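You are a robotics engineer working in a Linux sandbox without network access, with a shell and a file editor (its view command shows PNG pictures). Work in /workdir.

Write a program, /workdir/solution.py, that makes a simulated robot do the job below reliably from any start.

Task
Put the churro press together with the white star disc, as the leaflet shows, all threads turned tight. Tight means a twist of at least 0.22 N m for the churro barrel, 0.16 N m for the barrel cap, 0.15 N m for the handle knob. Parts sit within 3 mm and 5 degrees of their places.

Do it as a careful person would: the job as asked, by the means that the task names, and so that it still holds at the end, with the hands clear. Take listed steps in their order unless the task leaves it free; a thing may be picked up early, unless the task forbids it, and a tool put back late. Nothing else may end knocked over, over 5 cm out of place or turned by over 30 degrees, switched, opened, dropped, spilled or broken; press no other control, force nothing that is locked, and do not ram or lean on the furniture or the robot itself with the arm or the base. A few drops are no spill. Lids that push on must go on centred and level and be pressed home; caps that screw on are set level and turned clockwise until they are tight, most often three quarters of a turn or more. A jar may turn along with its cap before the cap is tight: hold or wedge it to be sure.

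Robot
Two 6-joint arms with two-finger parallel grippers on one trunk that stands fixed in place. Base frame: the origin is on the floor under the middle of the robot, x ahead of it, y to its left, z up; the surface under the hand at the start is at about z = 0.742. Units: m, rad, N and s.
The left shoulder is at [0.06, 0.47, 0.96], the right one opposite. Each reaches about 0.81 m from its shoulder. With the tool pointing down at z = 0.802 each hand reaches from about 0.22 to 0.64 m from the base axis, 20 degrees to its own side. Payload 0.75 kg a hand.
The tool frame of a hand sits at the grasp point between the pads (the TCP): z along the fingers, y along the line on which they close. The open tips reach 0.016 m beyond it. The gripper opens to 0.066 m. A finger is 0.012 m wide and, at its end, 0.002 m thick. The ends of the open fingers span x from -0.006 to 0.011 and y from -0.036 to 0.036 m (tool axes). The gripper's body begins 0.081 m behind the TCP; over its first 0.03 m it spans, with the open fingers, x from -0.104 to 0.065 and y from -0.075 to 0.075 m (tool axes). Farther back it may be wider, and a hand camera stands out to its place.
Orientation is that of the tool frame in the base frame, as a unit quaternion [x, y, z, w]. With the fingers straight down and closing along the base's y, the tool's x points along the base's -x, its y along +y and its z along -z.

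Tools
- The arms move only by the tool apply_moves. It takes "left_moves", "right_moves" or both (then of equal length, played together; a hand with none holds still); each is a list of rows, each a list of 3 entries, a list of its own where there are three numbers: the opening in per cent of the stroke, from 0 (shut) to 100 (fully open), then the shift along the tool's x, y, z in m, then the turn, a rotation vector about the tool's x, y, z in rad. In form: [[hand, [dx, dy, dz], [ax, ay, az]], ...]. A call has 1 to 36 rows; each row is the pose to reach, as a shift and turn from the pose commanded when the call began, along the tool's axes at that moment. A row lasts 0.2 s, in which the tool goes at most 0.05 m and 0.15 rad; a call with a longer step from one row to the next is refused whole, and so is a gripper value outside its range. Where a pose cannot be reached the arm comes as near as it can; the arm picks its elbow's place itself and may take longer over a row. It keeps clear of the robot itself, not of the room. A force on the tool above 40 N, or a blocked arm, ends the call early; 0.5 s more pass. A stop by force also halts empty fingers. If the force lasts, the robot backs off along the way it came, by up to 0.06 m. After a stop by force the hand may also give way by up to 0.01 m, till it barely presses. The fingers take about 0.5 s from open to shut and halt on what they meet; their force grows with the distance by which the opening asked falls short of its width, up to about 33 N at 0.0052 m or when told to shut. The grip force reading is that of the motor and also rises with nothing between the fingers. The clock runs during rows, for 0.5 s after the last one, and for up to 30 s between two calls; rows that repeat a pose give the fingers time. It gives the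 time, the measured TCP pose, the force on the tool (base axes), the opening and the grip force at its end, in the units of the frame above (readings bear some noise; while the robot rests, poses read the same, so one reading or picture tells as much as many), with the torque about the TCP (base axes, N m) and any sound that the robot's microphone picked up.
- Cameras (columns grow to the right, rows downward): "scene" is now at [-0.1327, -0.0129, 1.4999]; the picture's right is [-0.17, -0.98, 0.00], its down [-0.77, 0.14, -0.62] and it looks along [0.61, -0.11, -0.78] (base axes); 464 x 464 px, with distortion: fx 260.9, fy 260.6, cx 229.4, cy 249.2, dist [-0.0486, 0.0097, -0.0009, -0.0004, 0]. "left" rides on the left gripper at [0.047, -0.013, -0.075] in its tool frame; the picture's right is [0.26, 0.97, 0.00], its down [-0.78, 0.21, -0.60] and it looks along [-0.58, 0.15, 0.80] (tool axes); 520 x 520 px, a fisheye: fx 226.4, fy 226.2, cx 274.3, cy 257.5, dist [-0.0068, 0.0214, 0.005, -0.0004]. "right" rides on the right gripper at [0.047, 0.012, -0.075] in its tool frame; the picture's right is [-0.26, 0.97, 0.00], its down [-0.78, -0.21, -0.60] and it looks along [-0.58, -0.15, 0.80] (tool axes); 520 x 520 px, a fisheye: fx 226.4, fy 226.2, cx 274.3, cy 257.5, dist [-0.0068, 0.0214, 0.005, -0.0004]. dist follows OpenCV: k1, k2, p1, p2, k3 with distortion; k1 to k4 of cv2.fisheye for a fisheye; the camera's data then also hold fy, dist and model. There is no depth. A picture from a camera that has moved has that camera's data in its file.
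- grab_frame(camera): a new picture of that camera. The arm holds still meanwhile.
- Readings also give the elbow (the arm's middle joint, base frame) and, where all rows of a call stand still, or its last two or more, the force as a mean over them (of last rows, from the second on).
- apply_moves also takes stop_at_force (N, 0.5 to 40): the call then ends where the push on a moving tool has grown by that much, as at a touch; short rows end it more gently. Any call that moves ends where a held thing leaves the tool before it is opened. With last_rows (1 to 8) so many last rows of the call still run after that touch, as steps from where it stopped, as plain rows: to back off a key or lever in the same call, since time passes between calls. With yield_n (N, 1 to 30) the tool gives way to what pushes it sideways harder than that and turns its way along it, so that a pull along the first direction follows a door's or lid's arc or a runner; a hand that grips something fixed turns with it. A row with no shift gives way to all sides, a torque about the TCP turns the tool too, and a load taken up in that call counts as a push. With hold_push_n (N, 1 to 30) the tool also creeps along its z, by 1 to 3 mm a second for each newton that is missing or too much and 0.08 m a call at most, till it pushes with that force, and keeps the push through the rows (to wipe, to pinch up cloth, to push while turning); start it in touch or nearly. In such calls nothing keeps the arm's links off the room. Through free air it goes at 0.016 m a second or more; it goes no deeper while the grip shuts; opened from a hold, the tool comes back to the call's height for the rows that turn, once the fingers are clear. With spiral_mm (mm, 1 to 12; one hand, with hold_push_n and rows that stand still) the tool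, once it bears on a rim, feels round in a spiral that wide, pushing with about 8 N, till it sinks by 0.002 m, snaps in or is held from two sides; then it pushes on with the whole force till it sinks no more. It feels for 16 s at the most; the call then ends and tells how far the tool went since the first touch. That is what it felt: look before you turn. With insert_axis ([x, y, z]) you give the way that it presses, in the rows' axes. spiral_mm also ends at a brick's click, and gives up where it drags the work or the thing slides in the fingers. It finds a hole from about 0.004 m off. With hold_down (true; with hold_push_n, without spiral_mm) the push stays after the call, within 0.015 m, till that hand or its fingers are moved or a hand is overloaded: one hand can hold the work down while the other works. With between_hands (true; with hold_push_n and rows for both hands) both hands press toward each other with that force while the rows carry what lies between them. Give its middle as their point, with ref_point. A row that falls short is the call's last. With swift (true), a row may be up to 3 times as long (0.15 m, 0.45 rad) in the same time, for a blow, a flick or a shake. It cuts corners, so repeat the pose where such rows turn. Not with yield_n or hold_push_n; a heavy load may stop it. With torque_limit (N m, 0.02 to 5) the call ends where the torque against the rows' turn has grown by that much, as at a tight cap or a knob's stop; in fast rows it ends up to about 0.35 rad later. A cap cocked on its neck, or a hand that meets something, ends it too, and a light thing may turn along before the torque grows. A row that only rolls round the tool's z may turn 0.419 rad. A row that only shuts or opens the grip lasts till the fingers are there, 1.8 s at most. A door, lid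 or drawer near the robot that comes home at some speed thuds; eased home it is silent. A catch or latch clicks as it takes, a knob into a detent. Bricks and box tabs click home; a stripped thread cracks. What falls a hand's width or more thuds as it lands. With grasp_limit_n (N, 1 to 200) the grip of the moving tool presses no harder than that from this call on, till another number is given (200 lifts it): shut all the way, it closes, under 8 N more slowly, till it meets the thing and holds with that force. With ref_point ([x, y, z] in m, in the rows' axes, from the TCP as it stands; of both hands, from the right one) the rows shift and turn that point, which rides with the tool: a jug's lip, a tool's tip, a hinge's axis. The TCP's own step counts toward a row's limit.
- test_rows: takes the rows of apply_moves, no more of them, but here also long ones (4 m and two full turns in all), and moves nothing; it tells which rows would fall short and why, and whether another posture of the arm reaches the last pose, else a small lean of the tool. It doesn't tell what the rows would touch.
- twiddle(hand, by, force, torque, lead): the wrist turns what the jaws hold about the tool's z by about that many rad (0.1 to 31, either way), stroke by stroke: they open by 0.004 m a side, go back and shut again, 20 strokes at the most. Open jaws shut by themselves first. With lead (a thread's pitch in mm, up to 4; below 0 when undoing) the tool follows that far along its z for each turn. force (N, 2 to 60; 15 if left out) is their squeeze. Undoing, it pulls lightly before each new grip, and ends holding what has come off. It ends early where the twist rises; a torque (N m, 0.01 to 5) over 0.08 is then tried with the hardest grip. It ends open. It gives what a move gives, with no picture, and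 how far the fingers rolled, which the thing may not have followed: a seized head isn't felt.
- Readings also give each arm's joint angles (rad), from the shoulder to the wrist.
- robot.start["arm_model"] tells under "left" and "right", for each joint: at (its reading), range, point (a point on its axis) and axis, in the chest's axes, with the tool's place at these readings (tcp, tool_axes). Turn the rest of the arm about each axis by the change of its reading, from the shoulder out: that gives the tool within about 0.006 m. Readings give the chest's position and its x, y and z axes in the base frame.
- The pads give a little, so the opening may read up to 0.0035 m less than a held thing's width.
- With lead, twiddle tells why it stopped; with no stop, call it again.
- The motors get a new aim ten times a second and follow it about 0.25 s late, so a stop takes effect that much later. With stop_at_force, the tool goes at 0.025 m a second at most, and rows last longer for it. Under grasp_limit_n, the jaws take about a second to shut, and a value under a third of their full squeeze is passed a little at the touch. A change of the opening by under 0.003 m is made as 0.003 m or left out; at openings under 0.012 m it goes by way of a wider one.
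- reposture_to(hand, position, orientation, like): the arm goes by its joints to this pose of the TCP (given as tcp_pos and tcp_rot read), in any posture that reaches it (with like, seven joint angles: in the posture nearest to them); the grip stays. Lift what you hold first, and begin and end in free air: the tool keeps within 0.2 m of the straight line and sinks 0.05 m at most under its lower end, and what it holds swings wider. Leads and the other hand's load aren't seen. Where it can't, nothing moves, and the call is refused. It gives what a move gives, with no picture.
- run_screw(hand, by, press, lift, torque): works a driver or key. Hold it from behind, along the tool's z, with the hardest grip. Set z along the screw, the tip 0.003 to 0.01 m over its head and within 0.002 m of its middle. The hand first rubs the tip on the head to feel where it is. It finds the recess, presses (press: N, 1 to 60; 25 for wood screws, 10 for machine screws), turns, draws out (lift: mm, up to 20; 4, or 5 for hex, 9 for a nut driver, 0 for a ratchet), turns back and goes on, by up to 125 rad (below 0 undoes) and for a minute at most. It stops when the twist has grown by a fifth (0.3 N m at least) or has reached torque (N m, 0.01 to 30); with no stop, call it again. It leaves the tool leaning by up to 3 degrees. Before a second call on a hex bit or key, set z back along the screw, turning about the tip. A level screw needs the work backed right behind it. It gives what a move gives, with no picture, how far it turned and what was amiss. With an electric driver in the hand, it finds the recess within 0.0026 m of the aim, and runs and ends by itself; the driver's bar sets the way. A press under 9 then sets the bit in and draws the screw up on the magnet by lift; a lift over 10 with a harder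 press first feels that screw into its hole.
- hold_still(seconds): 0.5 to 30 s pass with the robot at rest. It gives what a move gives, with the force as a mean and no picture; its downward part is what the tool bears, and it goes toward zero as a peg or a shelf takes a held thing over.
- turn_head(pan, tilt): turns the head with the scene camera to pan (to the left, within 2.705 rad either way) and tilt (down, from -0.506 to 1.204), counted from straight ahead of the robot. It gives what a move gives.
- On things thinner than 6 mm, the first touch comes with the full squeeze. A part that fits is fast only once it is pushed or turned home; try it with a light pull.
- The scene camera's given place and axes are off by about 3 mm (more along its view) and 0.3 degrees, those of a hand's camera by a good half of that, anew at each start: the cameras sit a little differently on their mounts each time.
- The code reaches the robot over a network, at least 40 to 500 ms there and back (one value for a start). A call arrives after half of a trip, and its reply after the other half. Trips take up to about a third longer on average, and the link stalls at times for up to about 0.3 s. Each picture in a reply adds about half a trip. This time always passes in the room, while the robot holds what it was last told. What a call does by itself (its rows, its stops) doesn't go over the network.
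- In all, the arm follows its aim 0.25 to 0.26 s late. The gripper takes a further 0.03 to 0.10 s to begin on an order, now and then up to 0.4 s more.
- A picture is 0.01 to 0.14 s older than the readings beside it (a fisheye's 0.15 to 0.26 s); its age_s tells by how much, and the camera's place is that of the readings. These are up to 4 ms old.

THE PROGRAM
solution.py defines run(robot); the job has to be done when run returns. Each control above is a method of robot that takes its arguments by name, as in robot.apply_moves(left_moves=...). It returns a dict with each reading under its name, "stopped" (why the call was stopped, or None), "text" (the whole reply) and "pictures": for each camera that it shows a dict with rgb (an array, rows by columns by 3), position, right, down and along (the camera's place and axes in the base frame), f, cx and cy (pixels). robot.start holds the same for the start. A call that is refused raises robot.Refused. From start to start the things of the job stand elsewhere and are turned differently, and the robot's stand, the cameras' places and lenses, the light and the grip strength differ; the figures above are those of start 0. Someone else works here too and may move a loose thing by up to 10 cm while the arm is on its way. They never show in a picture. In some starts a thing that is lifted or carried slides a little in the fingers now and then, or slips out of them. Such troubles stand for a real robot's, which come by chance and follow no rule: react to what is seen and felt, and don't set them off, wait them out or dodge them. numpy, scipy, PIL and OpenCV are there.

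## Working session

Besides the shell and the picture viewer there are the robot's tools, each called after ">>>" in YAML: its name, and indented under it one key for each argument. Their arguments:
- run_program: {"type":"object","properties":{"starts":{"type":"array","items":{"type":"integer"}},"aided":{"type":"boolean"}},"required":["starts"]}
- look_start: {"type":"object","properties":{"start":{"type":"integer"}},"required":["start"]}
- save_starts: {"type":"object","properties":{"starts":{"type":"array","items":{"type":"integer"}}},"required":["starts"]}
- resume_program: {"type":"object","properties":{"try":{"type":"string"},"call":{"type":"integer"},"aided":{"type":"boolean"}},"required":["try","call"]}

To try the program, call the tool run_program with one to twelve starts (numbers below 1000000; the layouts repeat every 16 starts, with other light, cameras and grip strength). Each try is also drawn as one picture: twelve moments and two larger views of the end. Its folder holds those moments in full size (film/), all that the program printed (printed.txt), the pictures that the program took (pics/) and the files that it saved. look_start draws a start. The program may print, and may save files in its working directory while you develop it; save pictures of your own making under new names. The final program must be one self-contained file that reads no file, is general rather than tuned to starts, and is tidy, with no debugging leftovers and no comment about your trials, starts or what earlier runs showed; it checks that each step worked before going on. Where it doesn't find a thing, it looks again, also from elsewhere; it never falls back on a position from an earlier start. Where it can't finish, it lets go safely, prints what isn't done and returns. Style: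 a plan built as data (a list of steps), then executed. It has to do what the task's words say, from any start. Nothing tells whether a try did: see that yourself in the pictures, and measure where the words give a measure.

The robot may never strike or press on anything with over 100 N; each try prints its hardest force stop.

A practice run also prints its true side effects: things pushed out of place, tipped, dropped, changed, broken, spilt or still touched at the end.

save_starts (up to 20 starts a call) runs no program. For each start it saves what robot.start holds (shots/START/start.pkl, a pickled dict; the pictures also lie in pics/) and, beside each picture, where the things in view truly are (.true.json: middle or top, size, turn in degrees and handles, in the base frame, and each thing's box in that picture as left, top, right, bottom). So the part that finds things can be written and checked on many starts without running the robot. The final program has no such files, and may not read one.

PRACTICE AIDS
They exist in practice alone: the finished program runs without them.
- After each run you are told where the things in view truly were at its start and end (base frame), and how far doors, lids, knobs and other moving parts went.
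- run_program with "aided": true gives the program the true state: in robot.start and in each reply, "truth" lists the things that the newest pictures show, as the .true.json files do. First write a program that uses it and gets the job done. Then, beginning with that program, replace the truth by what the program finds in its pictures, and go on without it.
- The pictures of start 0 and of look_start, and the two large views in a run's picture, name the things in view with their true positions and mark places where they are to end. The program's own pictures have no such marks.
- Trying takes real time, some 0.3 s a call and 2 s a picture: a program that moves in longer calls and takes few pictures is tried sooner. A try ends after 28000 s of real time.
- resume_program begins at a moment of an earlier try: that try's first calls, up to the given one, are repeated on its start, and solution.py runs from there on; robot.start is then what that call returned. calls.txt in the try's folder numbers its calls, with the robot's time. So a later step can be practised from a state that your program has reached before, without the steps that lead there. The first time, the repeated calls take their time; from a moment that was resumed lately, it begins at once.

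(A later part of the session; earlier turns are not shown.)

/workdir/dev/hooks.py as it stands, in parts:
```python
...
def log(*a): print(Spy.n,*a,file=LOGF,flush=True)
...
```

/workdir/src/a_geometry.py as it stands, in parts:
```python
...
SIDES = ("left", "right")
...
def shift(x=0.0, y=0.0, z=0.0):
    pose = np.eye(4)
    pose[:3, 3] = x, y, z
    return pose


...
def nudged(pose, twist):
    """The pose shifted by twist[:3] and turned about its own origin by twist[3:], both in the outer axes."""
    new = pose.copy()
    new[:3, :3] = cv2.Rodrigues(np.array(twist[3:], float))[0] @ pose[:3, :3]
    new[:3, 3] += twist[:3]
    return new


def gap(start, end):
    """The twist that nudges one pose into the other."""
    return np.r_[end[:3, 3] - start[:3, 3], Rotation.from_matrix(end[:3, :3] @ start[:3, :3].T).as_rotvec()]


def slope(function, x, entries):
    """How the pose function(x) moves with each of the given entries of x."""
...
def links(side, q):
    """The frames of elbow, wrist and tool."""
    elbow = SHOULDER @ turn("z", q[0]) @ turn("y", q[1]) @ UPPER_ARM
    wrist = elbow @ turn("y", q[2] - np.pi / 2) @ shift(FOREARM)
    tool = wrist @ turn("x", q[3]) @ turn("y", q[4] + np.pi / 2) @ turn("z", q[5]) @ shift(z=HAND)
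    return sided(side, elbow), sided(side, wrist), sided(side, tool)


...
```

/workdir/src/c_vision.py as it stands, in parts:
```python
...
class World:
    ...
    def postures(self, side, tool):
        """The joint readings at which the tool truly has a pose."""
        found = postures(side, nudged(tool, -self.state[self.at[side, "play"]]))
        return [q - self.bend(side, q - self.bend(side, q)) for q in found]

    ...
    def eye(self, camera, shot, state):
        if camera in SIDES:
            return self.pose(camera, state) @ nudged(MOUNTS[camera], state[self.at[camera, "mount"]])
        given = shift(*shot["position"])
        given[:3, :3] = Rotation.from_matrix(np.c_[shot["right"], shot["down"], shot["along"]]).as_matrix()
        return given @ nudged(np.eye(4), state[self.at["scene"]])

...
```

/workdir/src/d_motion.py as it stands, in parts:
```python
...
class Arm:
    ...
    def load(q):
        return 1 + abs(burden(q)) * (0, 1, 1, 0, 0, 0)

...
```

```bash
cd /workdir; cat runs/008_start13/log.txt | tr -s ' ' | cut -c1-170
```

```text
2 down
3 want [ -7.8 -21. -63.6 2. 78.2 -8.8] got [-10. -21. -70. 5. 80. -11.] lag [ 3. 30. 11. -2. -0. 5.] err [ 1. 0.6 31.9 0.3 -0. -0. ]
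4 want [ 2.2 15.8 85. -3. -96.2 2.2] got [ 1. 16. 86. -3. -96. 0.] lag [-3. 6. -1. 4. 8. -6.] err [ 0.2 -0.5 -0.4 -0.1 0.1 0.1]
4 settle
5 want [ 0. 0. 0. 2.5 -1.5 0. ] got [ 2. 2. 2. 0. -3. 4.] lag [-1. 8. 1. -6. 6. -2.] err [-0.4 0.1 -1.8 -0.1 0.1 -0.1]
5 -> True 1
5 settle
6 want [ 14.7 -7.2 -19.6 0. 24.4 13.7] got [ 14. -4. -20. 5. 26. 14.] lag [-4. 34. 12. -1. 1. -5.] err [-0.7 0.2 -1.2 -0. 0.4 -0.1]
7 want [ 0. -2.8 0. -3.5 -1.9 -1.3] got [ 0. -3. -1. -7. 0. -4.] lag [-4. 33. 11. 0. 8. 3.] err [ 0.4 -0.5 0.4 -0.1 -0.1 0.2]
8 want [0. 0. 0. 3.5 0. 2.7] got [ 0. -4. 0. 7. -3. 6.] lag [-4. 29. 11. -2. 5. -2.] err [-0.3 0.7 2.1 0.5 -0. -0.2]
9 want [ 0. 4.8 0. -3.5 2.5 -3.3] got [ 2. 2. 0. -3. 5. -4.] lag [-2. 3. 11. 2. 3. 3.] err [-1.1 0.2 1.2 0.1 0.1 0.2]
10 want [ 0. 2.8 0. -4.7 -2.5 3.5] got [ 0. 4. 0. -2. -4. 0.] lag [-2. 5. 11. 4. 6. -6.] err [-0.2 0.6 -0.5 -0. 0. 0.2]
11 want [ 0. 0. 0. -2.7 1.6 3.5] got [ 0. 0. 0. 0. -1. 0.] lag [-2. 5. 11. 7. -0. -9.] err [-0.1 0.8 -0.5 0. -0. 0.2]
12 want [ 0. 0. 0. -2.7 2.6 3.5] got [ 2. 0. 0. -10. 0. 14.] lag [ 0. 5. 11. -1. -2. 2.] err [ 0.8 0. -0.5 -0.3 -0.5 -0.4]
13 want [ -3.3 0. 0. 10. 2.5 -12.3] got [ -6. 1. -2. 10. 5. -16.] lag [ 1. 6. 9. -2. 1. -1.] err [ 0.9 -0.7 -0.3 -0.1 0.1 0.1]
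13 -> False 8
13 down
14 want [ -6.7 -6.5 -82.8 0. 85.9 -5.7] got [ -5. -8. -86. 0. 91. -5.] lag [ 3. 31. 9. -2. 6. 1.] err [-0.8 0.2 31.6 -0. 0. 0.1]
15 want [ -1.7 15.8 83.7 0. -99.9 -0.7] got [ -2. 15. 84. 2. -98. -2.] lag [ 3. 4. -1. -0. 9. -1.] err [-0.5 -0.2 0.2 0. 0.1 0. ]
15 settle
16 want [ 0. 0. 0. -1.4 -2.3 0. ] got [0. 0. 0. 0. 0. 0.] lag [ 3. 4. -1. 2. 10. -1.] err [-0.5 -0.2 0.2 0. 0.1 0. ]
17 want [ 0. 0. 0. -1.4 -2.3 0. ] got [0. 0. 0. 0. 0. 0.] lag [ 3. 4. -1. 3. 12. -1.] err [-0.5 -0.2 0.2 0. 0.1 0. ]
18 want [ 0. 0. 0. -1.4 -2.3 0. ] got [ -1. 2. 5. -4. -12. -1.] lag [ 2. 6. 4. -0. 2. -2.] err [ 1.2 -0.1 -2.1 0.1 -0.2 0.1]
19 want [ 0. 0. -7. 4.8 12.4 0. ] got [0. 0. 0. 5. 1. 3.] lag [ 2. 6. 17. -2. -7. 1.] err [ 0.3 0.4 -2.1 0.2 0. -0.1]
20 want [ 0. 0. -7. 0. 11.4 -2.6] got [ 0. 0. -3. 0. 11. 0.] lag [ 2. 6. 19. -2. -5. 3.] err [-0.6 -0.7 -1.2 -0.1 0.3 -0.1]
21 want [ 0. -2.6 0. 0. -4.9 -2.6] got [ 0. -5. -4. 2. -4. -2.] lag [ 2. 29. 15. -0. 5. 3.] err [ 0.2 0.9 2.1 0.5 -0.1 -0.1]
22 want [ 0. 4.7 0. -2.2 4.4 0. ] got [ 0. 3. 0. -2. 2. 0.] lag [ 2. 3. 15. 1. -7. 3.] err [ 0.3 0.4 0.8 0.2 0. -0. ]
23 want [0. 1.7 0. 0. 2.4 0. ] got [ 0. 4. 0. -3. 4. 0.] lag [ 2. 6. 15. -2. -5. 3.] err [ 0.2 -0.6 -0.9 -0.2 0.2 -0. ]
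23 -> False 8
23 settle
24 want [ -2.3 7.9 0. 0. -11.9 -2.3] got [ -4. 9. -1. 0. -11. -3.] lag [ 1. 6. 14. -2. 6. 2.] err [ 0.6 -0.4 -0.1 -0.1 0.1 -0.1]
25 want [ 0. 0. 0. 3.7 0. -1.7] got [ 0. 1. -2. 0. 0. 0.] lag [ 1. 7. 12. -6. 6. 4.] err [ 1. -0. 0. -0.1 0.1 -0.1]
26 want [ 0. 0. 0. 3.7 3. -1.7] got [ 0. 2. 0. 5. 11. 0.] lag [ 1. 9. 12. -4. 3. 5.] err [-1.2 -1. -0.8 -0.4 0.8 -0.1]
27 want [ 0. -5. 4.4 -1.3 -13.8 -1.7] got [ 0. -5. 7. 2. -14. -11.] lag [ 1. 30. 1. 4. 6. -4.] err [-0.9 -0.1 -0.7 0.2 0.4 0.5]
28 want [ 0. 0. 0. -3.3 -3.2 9.3] got [ 0. 0. 0. -9. -6. 11.] lag [ 1. 30. 1. -3. 3. 1.] err [ 1.2 -0.3 -0.7 0.1 -0.2 -0. ]
29 want [2.6 0. 0. 0. 2.8 2. ] got [ 4. -4. 3. 0. 6. 2.] lag [-2. 26. 4. -3. 4. 1.] err [-1.4 -0.7 0.1 -0.1 -0. 0.1]
30 want [-2.3 0. 0. 2. -7.3 -1.3] got [ 0. 0. 0. 0. -2. 3.] lag [ 4. 26. 4. -6. 9. 2.] err [-1.1 -0.4 0.1 -0. -0.1 -0.1]
31 want [-2.3 0. 0. 2. -5.3 -4.3] got [-4. 2. 0. 9. -7. -5.] lag [ 1. 28. 4. 1. 6. 0.] err [-0.2 0.7 -0.8 0.5 0.1 -0.1]
31 -> False 8
31 sink
32 want [ 1.7 7.6 13.5 -7. -15.5 0.7] got [ 2. 5. 18. -4. -23. 3.] lag [-2. 3. 5. 2. -1. 3.] err [-0.3 0.7 -0.2 0.4 -0.1 -0.2]
32 down
33 want [ -8.9 -37.8 -94.2 -3. 137.5 -10.9] got [ -10. -38. -100. 0. 129. -10.] lag [ 1. 29. 12. 4. -5. 1.] err [ 1.9 2.3 31.9 0.7 -0.4 -0.1]
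34 want [ 1.1 14.4 86.6 -3. -86.4 -0.9] got [ 1. 14. 86. -6. -85. -2.] lag [-2. 3. 4. 0. 2. 0.] err [ 0.4 -0.5 0.3 -0.1 -0.1 0.1]
34 settle
35 want [0. 0. 0. 3.2 0. 0. ] got [2. 3. 0. 3. 2. 0.] lag [-0. 6. 4. -1. 4. 0.] err [-0.9 0.2 -0.9 -0.2 0.2 0.2]
36 want [ 0. -2.3 0. -4. -2.6 3.7] got [-2. -1. 2. -7. -2. 0.] lag [-2. 31. 6. -2. 2. -3.] err [ 0.7 -1.4 -1.1 -0.5 -0.1 0.1]
37 want [ 0. -2.4 0. 7.2 -3.2 0. ] got [ 0. -2. 0. 7. -2. 0.] lag [-2. 31. 6. -1. 3. -3.] err [-0.1 -0.2 -0.2 -0. 0. 0.1]
37 -> True 3
37 settle
38 want [20.1 6.6 -5.5 0. 0. 21.1] got [21. 5. -2. -2. -2. 21.] lag [-1. 2. 17. -3. 1. -2.] err [-0.4 -0.5 -0.3 -0.1 -0. 0.1]
39 want [ 0. 0. 0. 0. -3.1 1.4] got [ 0. 2. 0. 0. -5. 0.] lag [-1. 4. 17. -3. 1. -3.] err [ 0.3 0.3 -1.1 -0. -0.1 0.1]
40 want [ 0. -2.4 0. 0. 1.9 1.4] got [ 0. -7. -7. 0. 2. 0.] lag [-1. 26. 10. -3. -3. -4.] err [ 1.1 1.3 3.9 0.5 -0.6 0.1]
41 want [0. 8.6 0. 0. 9.2 1.4] got [ 0. 12. 0. 4. 10. 2.] lag [-1. 6. 10. 1. -2. -3.] err [-0.7 0.5 -1.2 -0.3 0.4 -0.1]
42 want [ 0. -6. 4.7 -4. -7. 0. ] got [ 0. -5. 7. -2. -10. 0.] lag [-1. 29. 6. 1. -1. -3.] err [-0.3 0.3 -1.1 -0. 0. -0.1]
43 want [ 0. -2.3 0. -2. 0. 0. ] got [0. 0. 0. 0. 0. 0.] lag [-1. 31. 6. 2. -1. -3.] err [-0.3 0.3 -1.1 -0. 0. -0.1]
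44 want [ 0. -2.3 0. -2. 0. 0. ] got [0. 0. 0. 0. 0. 0.] lag [-1. 32. 6. 4. -1. -3.] err [-0.3 0.3 -1.1 -0. 0. -0.1]
45 want [ 0. -2.3 0. -2. 0. 0. ] got [0. 0. 0. 0. 0. 0.] lag [-1. 34. 6. 5. -1. -3.] err [-0.3 0.3 -1.1 -0. 0. -0.1]
45 -> False 8
45 down
46 want [ -8.1 -20.9 -61.1 0. 81.6 -9.1] got [ -9. -23. -63. -2. 82. -9.] lag [ 0. 31. 14. 3. -2. 1.] err [ 0.8 -0.3 31.4 0.1 -0.2 -0. ]
47 want [ 0.9 18. 80.3 2. -94.8 -0.1] got [ 0. 19. 73. 0. -87. 2.] lag [-1. 6. -2. -3. 7. 4.] err [ 0.8 -0.2 1.7 -0.1 -0. -0.1]
47 settle
48 want [ 0. 0. 6. 3.8 -6. -3.3] got [ 0. 2. 4. 0. -6. 0.] lag [-1. 8. -2. -6. 5. 5.] err [ 0.9 -0.1 -0.3 -0.1 -0. -0.1]
49 want [ 0. 0. 0. 3.8 2.8 -3.4] got [ 0. 0. 7. 5. 0. -7.] lag [-1. 8. 5. -4. -5. 0.] err [-1. -0.8 -2.3 -0.3 0.4 0.2]
50 want [ 0. -5.1 0. -1.2 -6.6 3.6] got [ 0. -9. 0. -5. -8. 9.] lag [-1. 28. 5. 1. 4. 2.] err [ 0.7 -0.4 1.5 0.3 -0.4 -0.3]
51 want [ 0. 3.9 0. 3.8 1.4 -5.4] got [ 0. 0. 3. 5. 0. -6.] lag [-1. 2. 8. -3. -6. 1.] err [-0.6 -0.3 0.6 0.4 -0.1 0. ]
52 want [ 0. 6. -6.6 -1.2 6.2 0. ] got [ 0. 9. -7. -3. 8. 0.] lag [-1. 6. 14. 0. -3. 1.] err [ 0.1 -0.4 -1.2 -0.2 0.2 0.1]
53 want [ 0. -2.8 0. 1.8 -1.3 0. ] got [ 0. -5. 0. 2. -3. 0.] lag [-1. 27. 14. -3. 2. 1.] err [ 0.2 0.2 1. 0.2 -0.1 0. ]
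53 -> True 6
53 settle
54 want [ 5.5 0. -13.7 0. 16.4 6.1] got [ 2. 0. -8. 0. 12. 2.] lag [-5. 27. 20. -3. -8. -4.] err [ 0.7 -1.4 -1.6 0.1 0.1 0. ]
55 want [ 3.5 0. -5.6 0. 4.3 4.1] got [ 4. 0. -6. 0. 7. 4.] lag [-4. 27. 18. -3. -5. -3.] err [-0.5 -0.2 0.1 0. 0.1 0. ]
56 want [ 0. 0. 0. 0. -2.3 0. ] got [ 0. 0. -5. 1. -3. 0.] lag [-4. 27. 13. -2. 2. -3.] err [ 0.6 1.3 1.6 0.4 -0.1 0. ]
57 want [ 0. 0. 5.6 -2.1 0. 0. ] got [ 1. 0. 11. -1. 0. 3.] lag [-3. 27. 4. 2. 2. 0.] err [-1.4 -0.6 -1.6 -0.1 0.2 -0.1]
58 want [ 0. 0. -5.4 -3.2 0. 0. ] got [ 2. 0. -7. -7. 0. 4.] lag [-1. 27. 17. -2. 2. 4.] err [ 0.2 0.4 0.4 -0.1 -0.3 -0.1]
59 want [-2.6 0. 0. 5. 2. -5.6] got [ 0. 0. -7. 5. 10. -2.] lag [ 3. 27. 10. -3. 3. 4.] err [-0.7 0.8 2.5 -0. 0. -0.1]
60 want [-2.6 0. 8.4 0. -9.7 -3.6] got [ -2. 0. 14. 0. -14. -4.] lag [ 3. 27. 8. -3. -2. 3.] err [-0.6 -0.3 -1.6 -0. 0. 0.1]
61 want [ 0. 0. -5.7 -1.2 4.3 1.2] got [ 0. 0. -4. 0. 0. 6.] lag [ 3. 27. 19. -0. -3. 2.] err [ 0.1 0.5 -0.5 0.2 -0.1 -0.3]
61 -> False 8
61 sink
62 want [ -0.6 6. 16.9 0. -19.4 -5.6] got [ -1. 9. 11. -2. -12. -2.] lag [ 2. 8. 1. -2. 6. 7.] err [ 0.5 -0.3 0.5 -0.3 0.1 -0.2]
62 down
63 want [ -10.1 -20.6 -106.4 2. 122.6 -14.1] got [ -7. -13. -119. 0. 127. -9.] lag [ 6. 35. 6. -5. 2. 11.] err [ 0.9 2.4 30.5 -0. -0.1 -0.1]
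64 want [ -3.1 5.8 94.4 2. -99.6 -5.1] got [ -6. 4. 91. 2. -97. -16.] lag [ 2. 5. -1. -5. 7. -1.] err [ 1.1 -0.6 1.8 0.1 -0.1 0.5]
64 settle
65 want [ 2.9 0. 5.8 0. -5.7 10.9] got [ 6. 0. 5. 0. -6. 6.] lag [-1. 5. -1. -5. 6. -4.] err [-0.8 1. 0.3 0.2 -0.1 0.5]
66 want [-3.1 0. 0. 0. 1.2 4.9] got [-6. 5. 0. 5. 4. 3.] lag [-0. 10. -1. 0. 4. -5.] err [-0.1 -0.5 -1.8 -0. 0.4 -0.1]
67 want [ 2.9 0. -6. -5. 5.3 1.9] got [ 2. 0. -7. -3. 5. 4.] lag [-2. 10. 8. 2. 3. -2.] err [ 0.2 0.3 0.2 -0.1 0.2 -0.2]
67 -> True 3
67 settle
68 want [ 0. 10.9 -5.6 -3.1 -8.7 -2.8] got [ 0. 14. -4. -2. -5. -2.] lag [-2. 9. 10. 2. 10. 2.] err [-0.9 -0.7 -1.8 -0.4 0.3 -0.1]
69 want [ 0. -4.1 0. 0. -5.9 0. ] got [ 0. -3. 0. 0. -7. 0.] lag [-2. 34. 10. 2. 8. 2.] err [-0. 0.3 -0.5 0.1 -0.1 -0.1]
69 -> True 2
69 down
70 want [ -0.1 -23.9 -54.5 0. 80. -1.1] got [ 0. -30. -48. 0. 71. -4.] lag [-2. 28. 16. 2. -6. -1.] err [-0. 0. 30.6 0.4 -0.3 0.2]
71 want [ -0.1 21.5 72.5 0. -85.4 2.9] got [ 0. 23. 69. -2. -85. 2.] lag [-2. 9. -4. 0. 9. -4.] err [ 0.8 0.4 0.4 -0. -0.1 0.1]
71 settle
72 want [0. 0. 0. 1.8 4.2 0. ] got [ 2. 0. 7. 2. 10. 2.] lag [-0. 9. 3. -5. 2. -2.] err [-2.6 -1.6 -1.6 -0.7 0.6 0.1]
73 want [-2.1 0. -5.6 0. -7.7 0. ] got [ 0. 0. -7. 3. -14. 7.] lag [ 3. 9. 13. -2. 2. 5.] err [-0. 2.2 0.4 0.4 -0.1 -0.4]
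74 want [ -3.4 0. 0. 0. 8.2 -10. ] got [-2. 0. -3. -1. 6. -2.] lag [ 4. 9. 10. -3. -2. 8.] err [ 0.5 1.2 1.3 0.2 -0. -0.4]
75 want [ 0. 0. 4.7 -2.2 0. -6. ] got [ -2. 0. 12. -2. 1. -10.] lag [ 2. 9. 4. 2. -1. 2.] err [-0.8 -2.1 -2.2 -0.4 0.4 0.1]
76 want [ 0. 0. -8. 4.1 0. 1.2] got [ 0. 1. -10. 5. 6. 1.] lag [ 2. 10. 11. -4. 5. -4.] err [-0.6 -0.4 0.3 -0.1 0.5 0. ]
77 want [ 0. 0. 0. 0. -3.5 0. ] got [0. 0. 0. 0. 0. 0.] lag [ 2. 10. 11. -4. 7. -4.] err [-0.6 -0.4 0.3 -0.1 0.5 0. ]
78 want [ 0. 0. 0. 0. -3.5 0. ] got [ 0. 0. -2. 0. 0. 0.] lag [ 2. 10. 9. -4. 10. -4.] err [-0.2 -0. 0.9 -0. 0.4 0. ]
78 -> True 7
78 settle
79 want [ 3.1 0. 0. -4.9 -5.8 4.1] got [ 0. 0. 0. 0. -9. 2.] lag [-5. 10. 9. 7. 6. -6.] err [ 0.7 0.2 -0.5 0.3 0.1 -0.1]
80 want [ 3.1 0. 0. -5. 3.2 2.1] got [ 6. 0. 0. -10. 2. 9.] lag [-2. 10. 9. 1. -2. 2.] err [-0. 0.3 -0.5 -0.1 -0.3 -0.2]
80 -> True 2
80 sink
81 want [ -2.8 5.4 17.5 5. -21.3 -6.8] got [ -4. 0. 19. 5. -28. -7.] lag [ 2. 4. 4. -4. -0. 3.] err [ 1. 0.3 1.9 0.5 -0.4 -0.1]
81 down
82 want [ 9. -13.3 -119.6 0. 143.4 8. ] got [ 11. -14. -115. 2. 139. 10.] lag [-0. 29. 17. -2. -7. 2.] err [-1.1 0.7 28.9 0.1 0.1 -0. ]
83 want [ -2. 14. 77.3 -2. -90.6 -2. ] got [ -2. 14. 73. -5. -87. -1.] lag [ 2. 5. -1. -1. 5. 4.] err [ 0.7 -0.1 1.2 -0.1 -0.2 -0. ]
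83 settle
84 want [ 0. 0. 4.2 2.9 -3.6 0. ] got [0. 2. 2. 3. 2. 0.] lag [ 2. 7. -2. -4. 10. 4.] err [-0.3 -0.4 -0.2 -0.2 0.2 -0.1]
85 want [ 0. 0. 0. 0. -2.6 0. ] got [ 0. 0. 2. 0. -4. 0.] lag [ 2. 7. -0. -4. 7. 4.] err [-0.2 -0.2 -0.8 -0.1 0.1 -0.1]
85 -> True 2
85 settle
86 want [ -2.1 -7.8 25.1 0. -20.8 -3.1] got [ 0. -7. 24. 2. -19. -2.] lag [ 5. 29. -3. -2. 9. 5.] err [-1. 0.8 0. 0. 0.1 0. ]
87 want [-3.1 0. 0. 0. 0. -2.4] got [-5. 0. 4. 0. -2. -4.] lag [ 2. 29. 1. -2. 7. 3.] err [ 0.1 -1.1 -1.2 -0.1 0.2 -0. ]
88 want [ 0. -2.4 0. 4.1 -3.8 -1.2] got [-2. 0. 0. 7. -5. -3.] lag [ 0. 32. 1. -1. 8. 1.] err [ 0.4 -0. -1.2 0.4 0.3 -0. ]
89 want [ 5. -2.8 0. -9.3 0. 6.1] got [ 2. -2. 0. -7. 0. 3.] lag [-4. 32. 1. 2. 8. -2.] err [ 0.8 -0.4 -0.3 0.2 -0.1 -0. ]
90 want [ 0. 0. 0. 4.1 1.2 -1.2] got [ 1. -1. 0. 0. 5. -1.] lag [-3. 31. 1. -6. -2. 2.] err [-0.2 -0.9 0.1 0.1 0.1 0.1]
91 want [ 0. 0. 0. 2. -3.9 1.2] got [2. 0. 0. 0. 0. 1.] lag [-1. 31. 1. -7. 12. -1.] err [-0.9 -0.3 0.1 0.1 0.1 0.1]
92 want [ 0. 0. 0. -2.3 -3.9 3.1] got [ 0. 0. 0. 0. -12. 0.] lag [-1. 31. 1. 4. 3. -4.] err [ 0.7 1.5 0.1 0.6 -0.4 0.1]
93 want [ 0. 0. 0. -2.3 8.1 3.1] got [ 0. 0. 1. -2. 5. 0.] lag [-1. 31. 2. 3. -6. -6.] err [ 0.2 0.3 -0.2 0.2 -0.2 0.2]
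93 -> False 8
93 cpu 0.5102674700000001
```

```bash
cd /workdir/dev; cat > k.py <<'E'
from lib import *
C=pickle.load(open('../runs/008_start13/calls.pkl','rb'))
D=[]
for n,k,a,r in C:
    if k=='reposture_to': P=shift(*a['position']); P[:3,:3]=Rotation.from_quat(a['orientation']).as_matrix(); continue
    row=a['right_moves'][-1]; P=P@nudged(np.eye(4),np.r_[row[1],row[2]])
    q=np.delete(r['right_joint angles'],2); c=postures('right',P)[0]
    J=slope(lambda q:links('right',q)[2],q,range(6))
    D.append((q-c,J.T@np.r_[r['right_wrist_force'],r['right_torque']],q))
D=np.array(D)
for j in range(6):
    p=np.polyfit(D[:,0,j],D[:,1,j],1); print(j,p,'zero at',-p[1]/p[0],np.std(D[:,1,j]-np.polyval(p,D[:,0,j])),np.std(D[:,1,j]))
print(C[10][3]['text']); print(np.unique((D[:,2,3]*1e3).round()),np.unique((D[:,2,0]*1e3).round()))
E
python k.py
```

```text
0 [19.044  0.004] zero at -0.00021221910680025208 0.21823238424786948 0.2228259294991155
1 [33.96  -0.405] zero at 0.011934184381458586 0.5336636618190036 0.6647862825344308
2 [114.644  -0.874] zero at 0.0076201006594350485 0.8182382659459102 1.0854287823347593
3 [9.069 0.011] zero at -0.001247405267398273 0.11222087421393385 0.11561417312761635
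4 [13.592 -0.138] zero at 0.010175015094479076 0.7083860348607793 0.7115297222485665
5 [ 0.854 -0.   ] zero at 0.0002965997024691401 0.02101887774381048 0.02124507129205775
t: 14.3
left_tcp_pos: [0.3362, 0.1062, 1.0268]
left_tcp_rot: [0.002, 1.0, 0.007, -0.005]
left_wrist_force: [-2.0, 2.7, -1.7]
left_torque: [-0.06, -0.05, -0.03]
left_opening: 0.066
left_grip_force: 0.0
left_joint angles: [0.922, 0.356, 0.0, 1.194, 0.002, 1.609, 0.916]
left_elbow: [0.157, 0.3419, 1.2203]
right_tcp_pos: [0.3367, -0.1464, 0.9828]
right_tcp_rot: [-0.39, 0.921, 0.001, 0.002]
right_wrist_force: [-0.7, -0.6, 1.1]
right_torque: [-0.08, 0.17, 0.02]
right_opening: 0.066
right_grip_force: 0.0
right_joint angles: [0.864, 0.243, 0.0, 1.51, 0.0, 1.388, 0.061]
right_elbow: [0.1449, -0.3709, 1.2369]
right joints allow a turn about the tool's z of: [2.967, -3.142]
chest position: [0.0001, 0.0002, 0.9601]
chest axes: [[1.0, 0.0, 0.0], [0.0, 1.0, 0.0], [0.0, 0.0, 1.0]]
head pan, tilt: [0.159, 0.86]
[-10.  -7.  -5.  -3.  -2.   0.   2.   3.   5.   7.   9.] [840. 841. 843. 845. 846. 848. 850. 852. 853. 855. 857. 859. 860. 862. 864. 866.]
```

```bash
cd /workdir/dev; cat > k.py <<'E'
from lib import *
R=[c[3] for c in pickle.load(open('../runs/008_start13/calls.pkl','rb'))]
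def e(r,side):
    q=np.delete(r[side+'_joint angles'],2); P=shift(*r[side+'_tcp_pos']); P[:3,:3]=Rotation.from_quat(r[side+'_tcp_rot']).as_matrix()
    return gap(links(side,q)[2],P)*1e3
E=np.array([e(r,'right') for r in R]); print(E.mean(0),E.std(0))
print(np.array([r['left_tcp_pos'] for r in R]).std(0)*1e3,np.array([r['left_joint angles'] for r in R]).std(0)*1e3,np.array([r['chest position'] for r in R]).std(0)*1e3)
for run in ['006_start4','006_start13','006_start14','005_start0']:
  L=pickle.load(open(f'../runs/{run}/log.pkl','rb'))
  for side in SIDES:
    E=np.array([e(l['state'],side) for l in L if l['side']==side and side+'_joint angles' in l['state']])
    if len(E): print(run,side,E.mean(0),E.std(0))
l=[l for l in L if 'pic' in l][3]; print({k:v for k,v in l['pic'].items() if k!='rgb'})
E
python k.py
```

```text
[ 0.014  0.185 -0.048  0.555 -0.702 -0.645] [0.251 0.269 0.309 1.133 1.063 1.214]
[0.    0.046 0.05 ] [0. 0. 0. 0. 0. 0. 0.] [0. 0. 0.]
006_start4 left [-0.057 -0.108 -0.15  -0.307 -0.54   0.593] [0.158 0.288 0.197 1.269 1.09  0.848]
006_start4 right [ 0.121  0.049 -0.038  0.21  -0.509 -0.491] [0.263 0.263 0.328 1.292 1.268 0.998]
006_start13 left [ 0.1   -0.072 -0.098 -0.94   0.178  0.841] [0.318 0.206 0.349 1.065 0.985 0.898]
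006_start13 right [ 0.081  0.036 -0.312  0.193 -0.066 -0.711] [0.297 0.22  0.388 1.11  1.182 1.226]
006_start14 left [-0.124 -0.19  -0.316 -0.12   0.382  0.235] [0.357 0.236 0.34  1.155 1.598 0.933]
006_start14 right [-0.154  0.209 -0.283  0.101  0.061 -0.861] [0.358 0.306 0.367 1.156 1.25  1.019]
005_start0 left [ 0.326 -0.158 -0.394  1.339  1.098 -0.797] [0. 0. 0. 0. 0. 0.]
005_start0 right [ 0.066  0.117 -0.022  0.596 -0.444 -0.704] [0.265 0.279 0.283 1.067 1.04  1.242]
{'position': array([ 0.359, -0.06 ,  0.994]), 'right': array([-0.61 ,  0.792, -0.008]), 'down': array([0.648, 0.504, 0.571]), 'along': array([ 0.457,  0.343, -0.821]), 'f': 226.4, 'cx': 274.3, 'cy': 257.5, 'fy': 226.2, 'dist': array([-0.007,  0.021,  0.005, -0.   ]), 'model': 'fisheye', 'age_s': 0.2}
```

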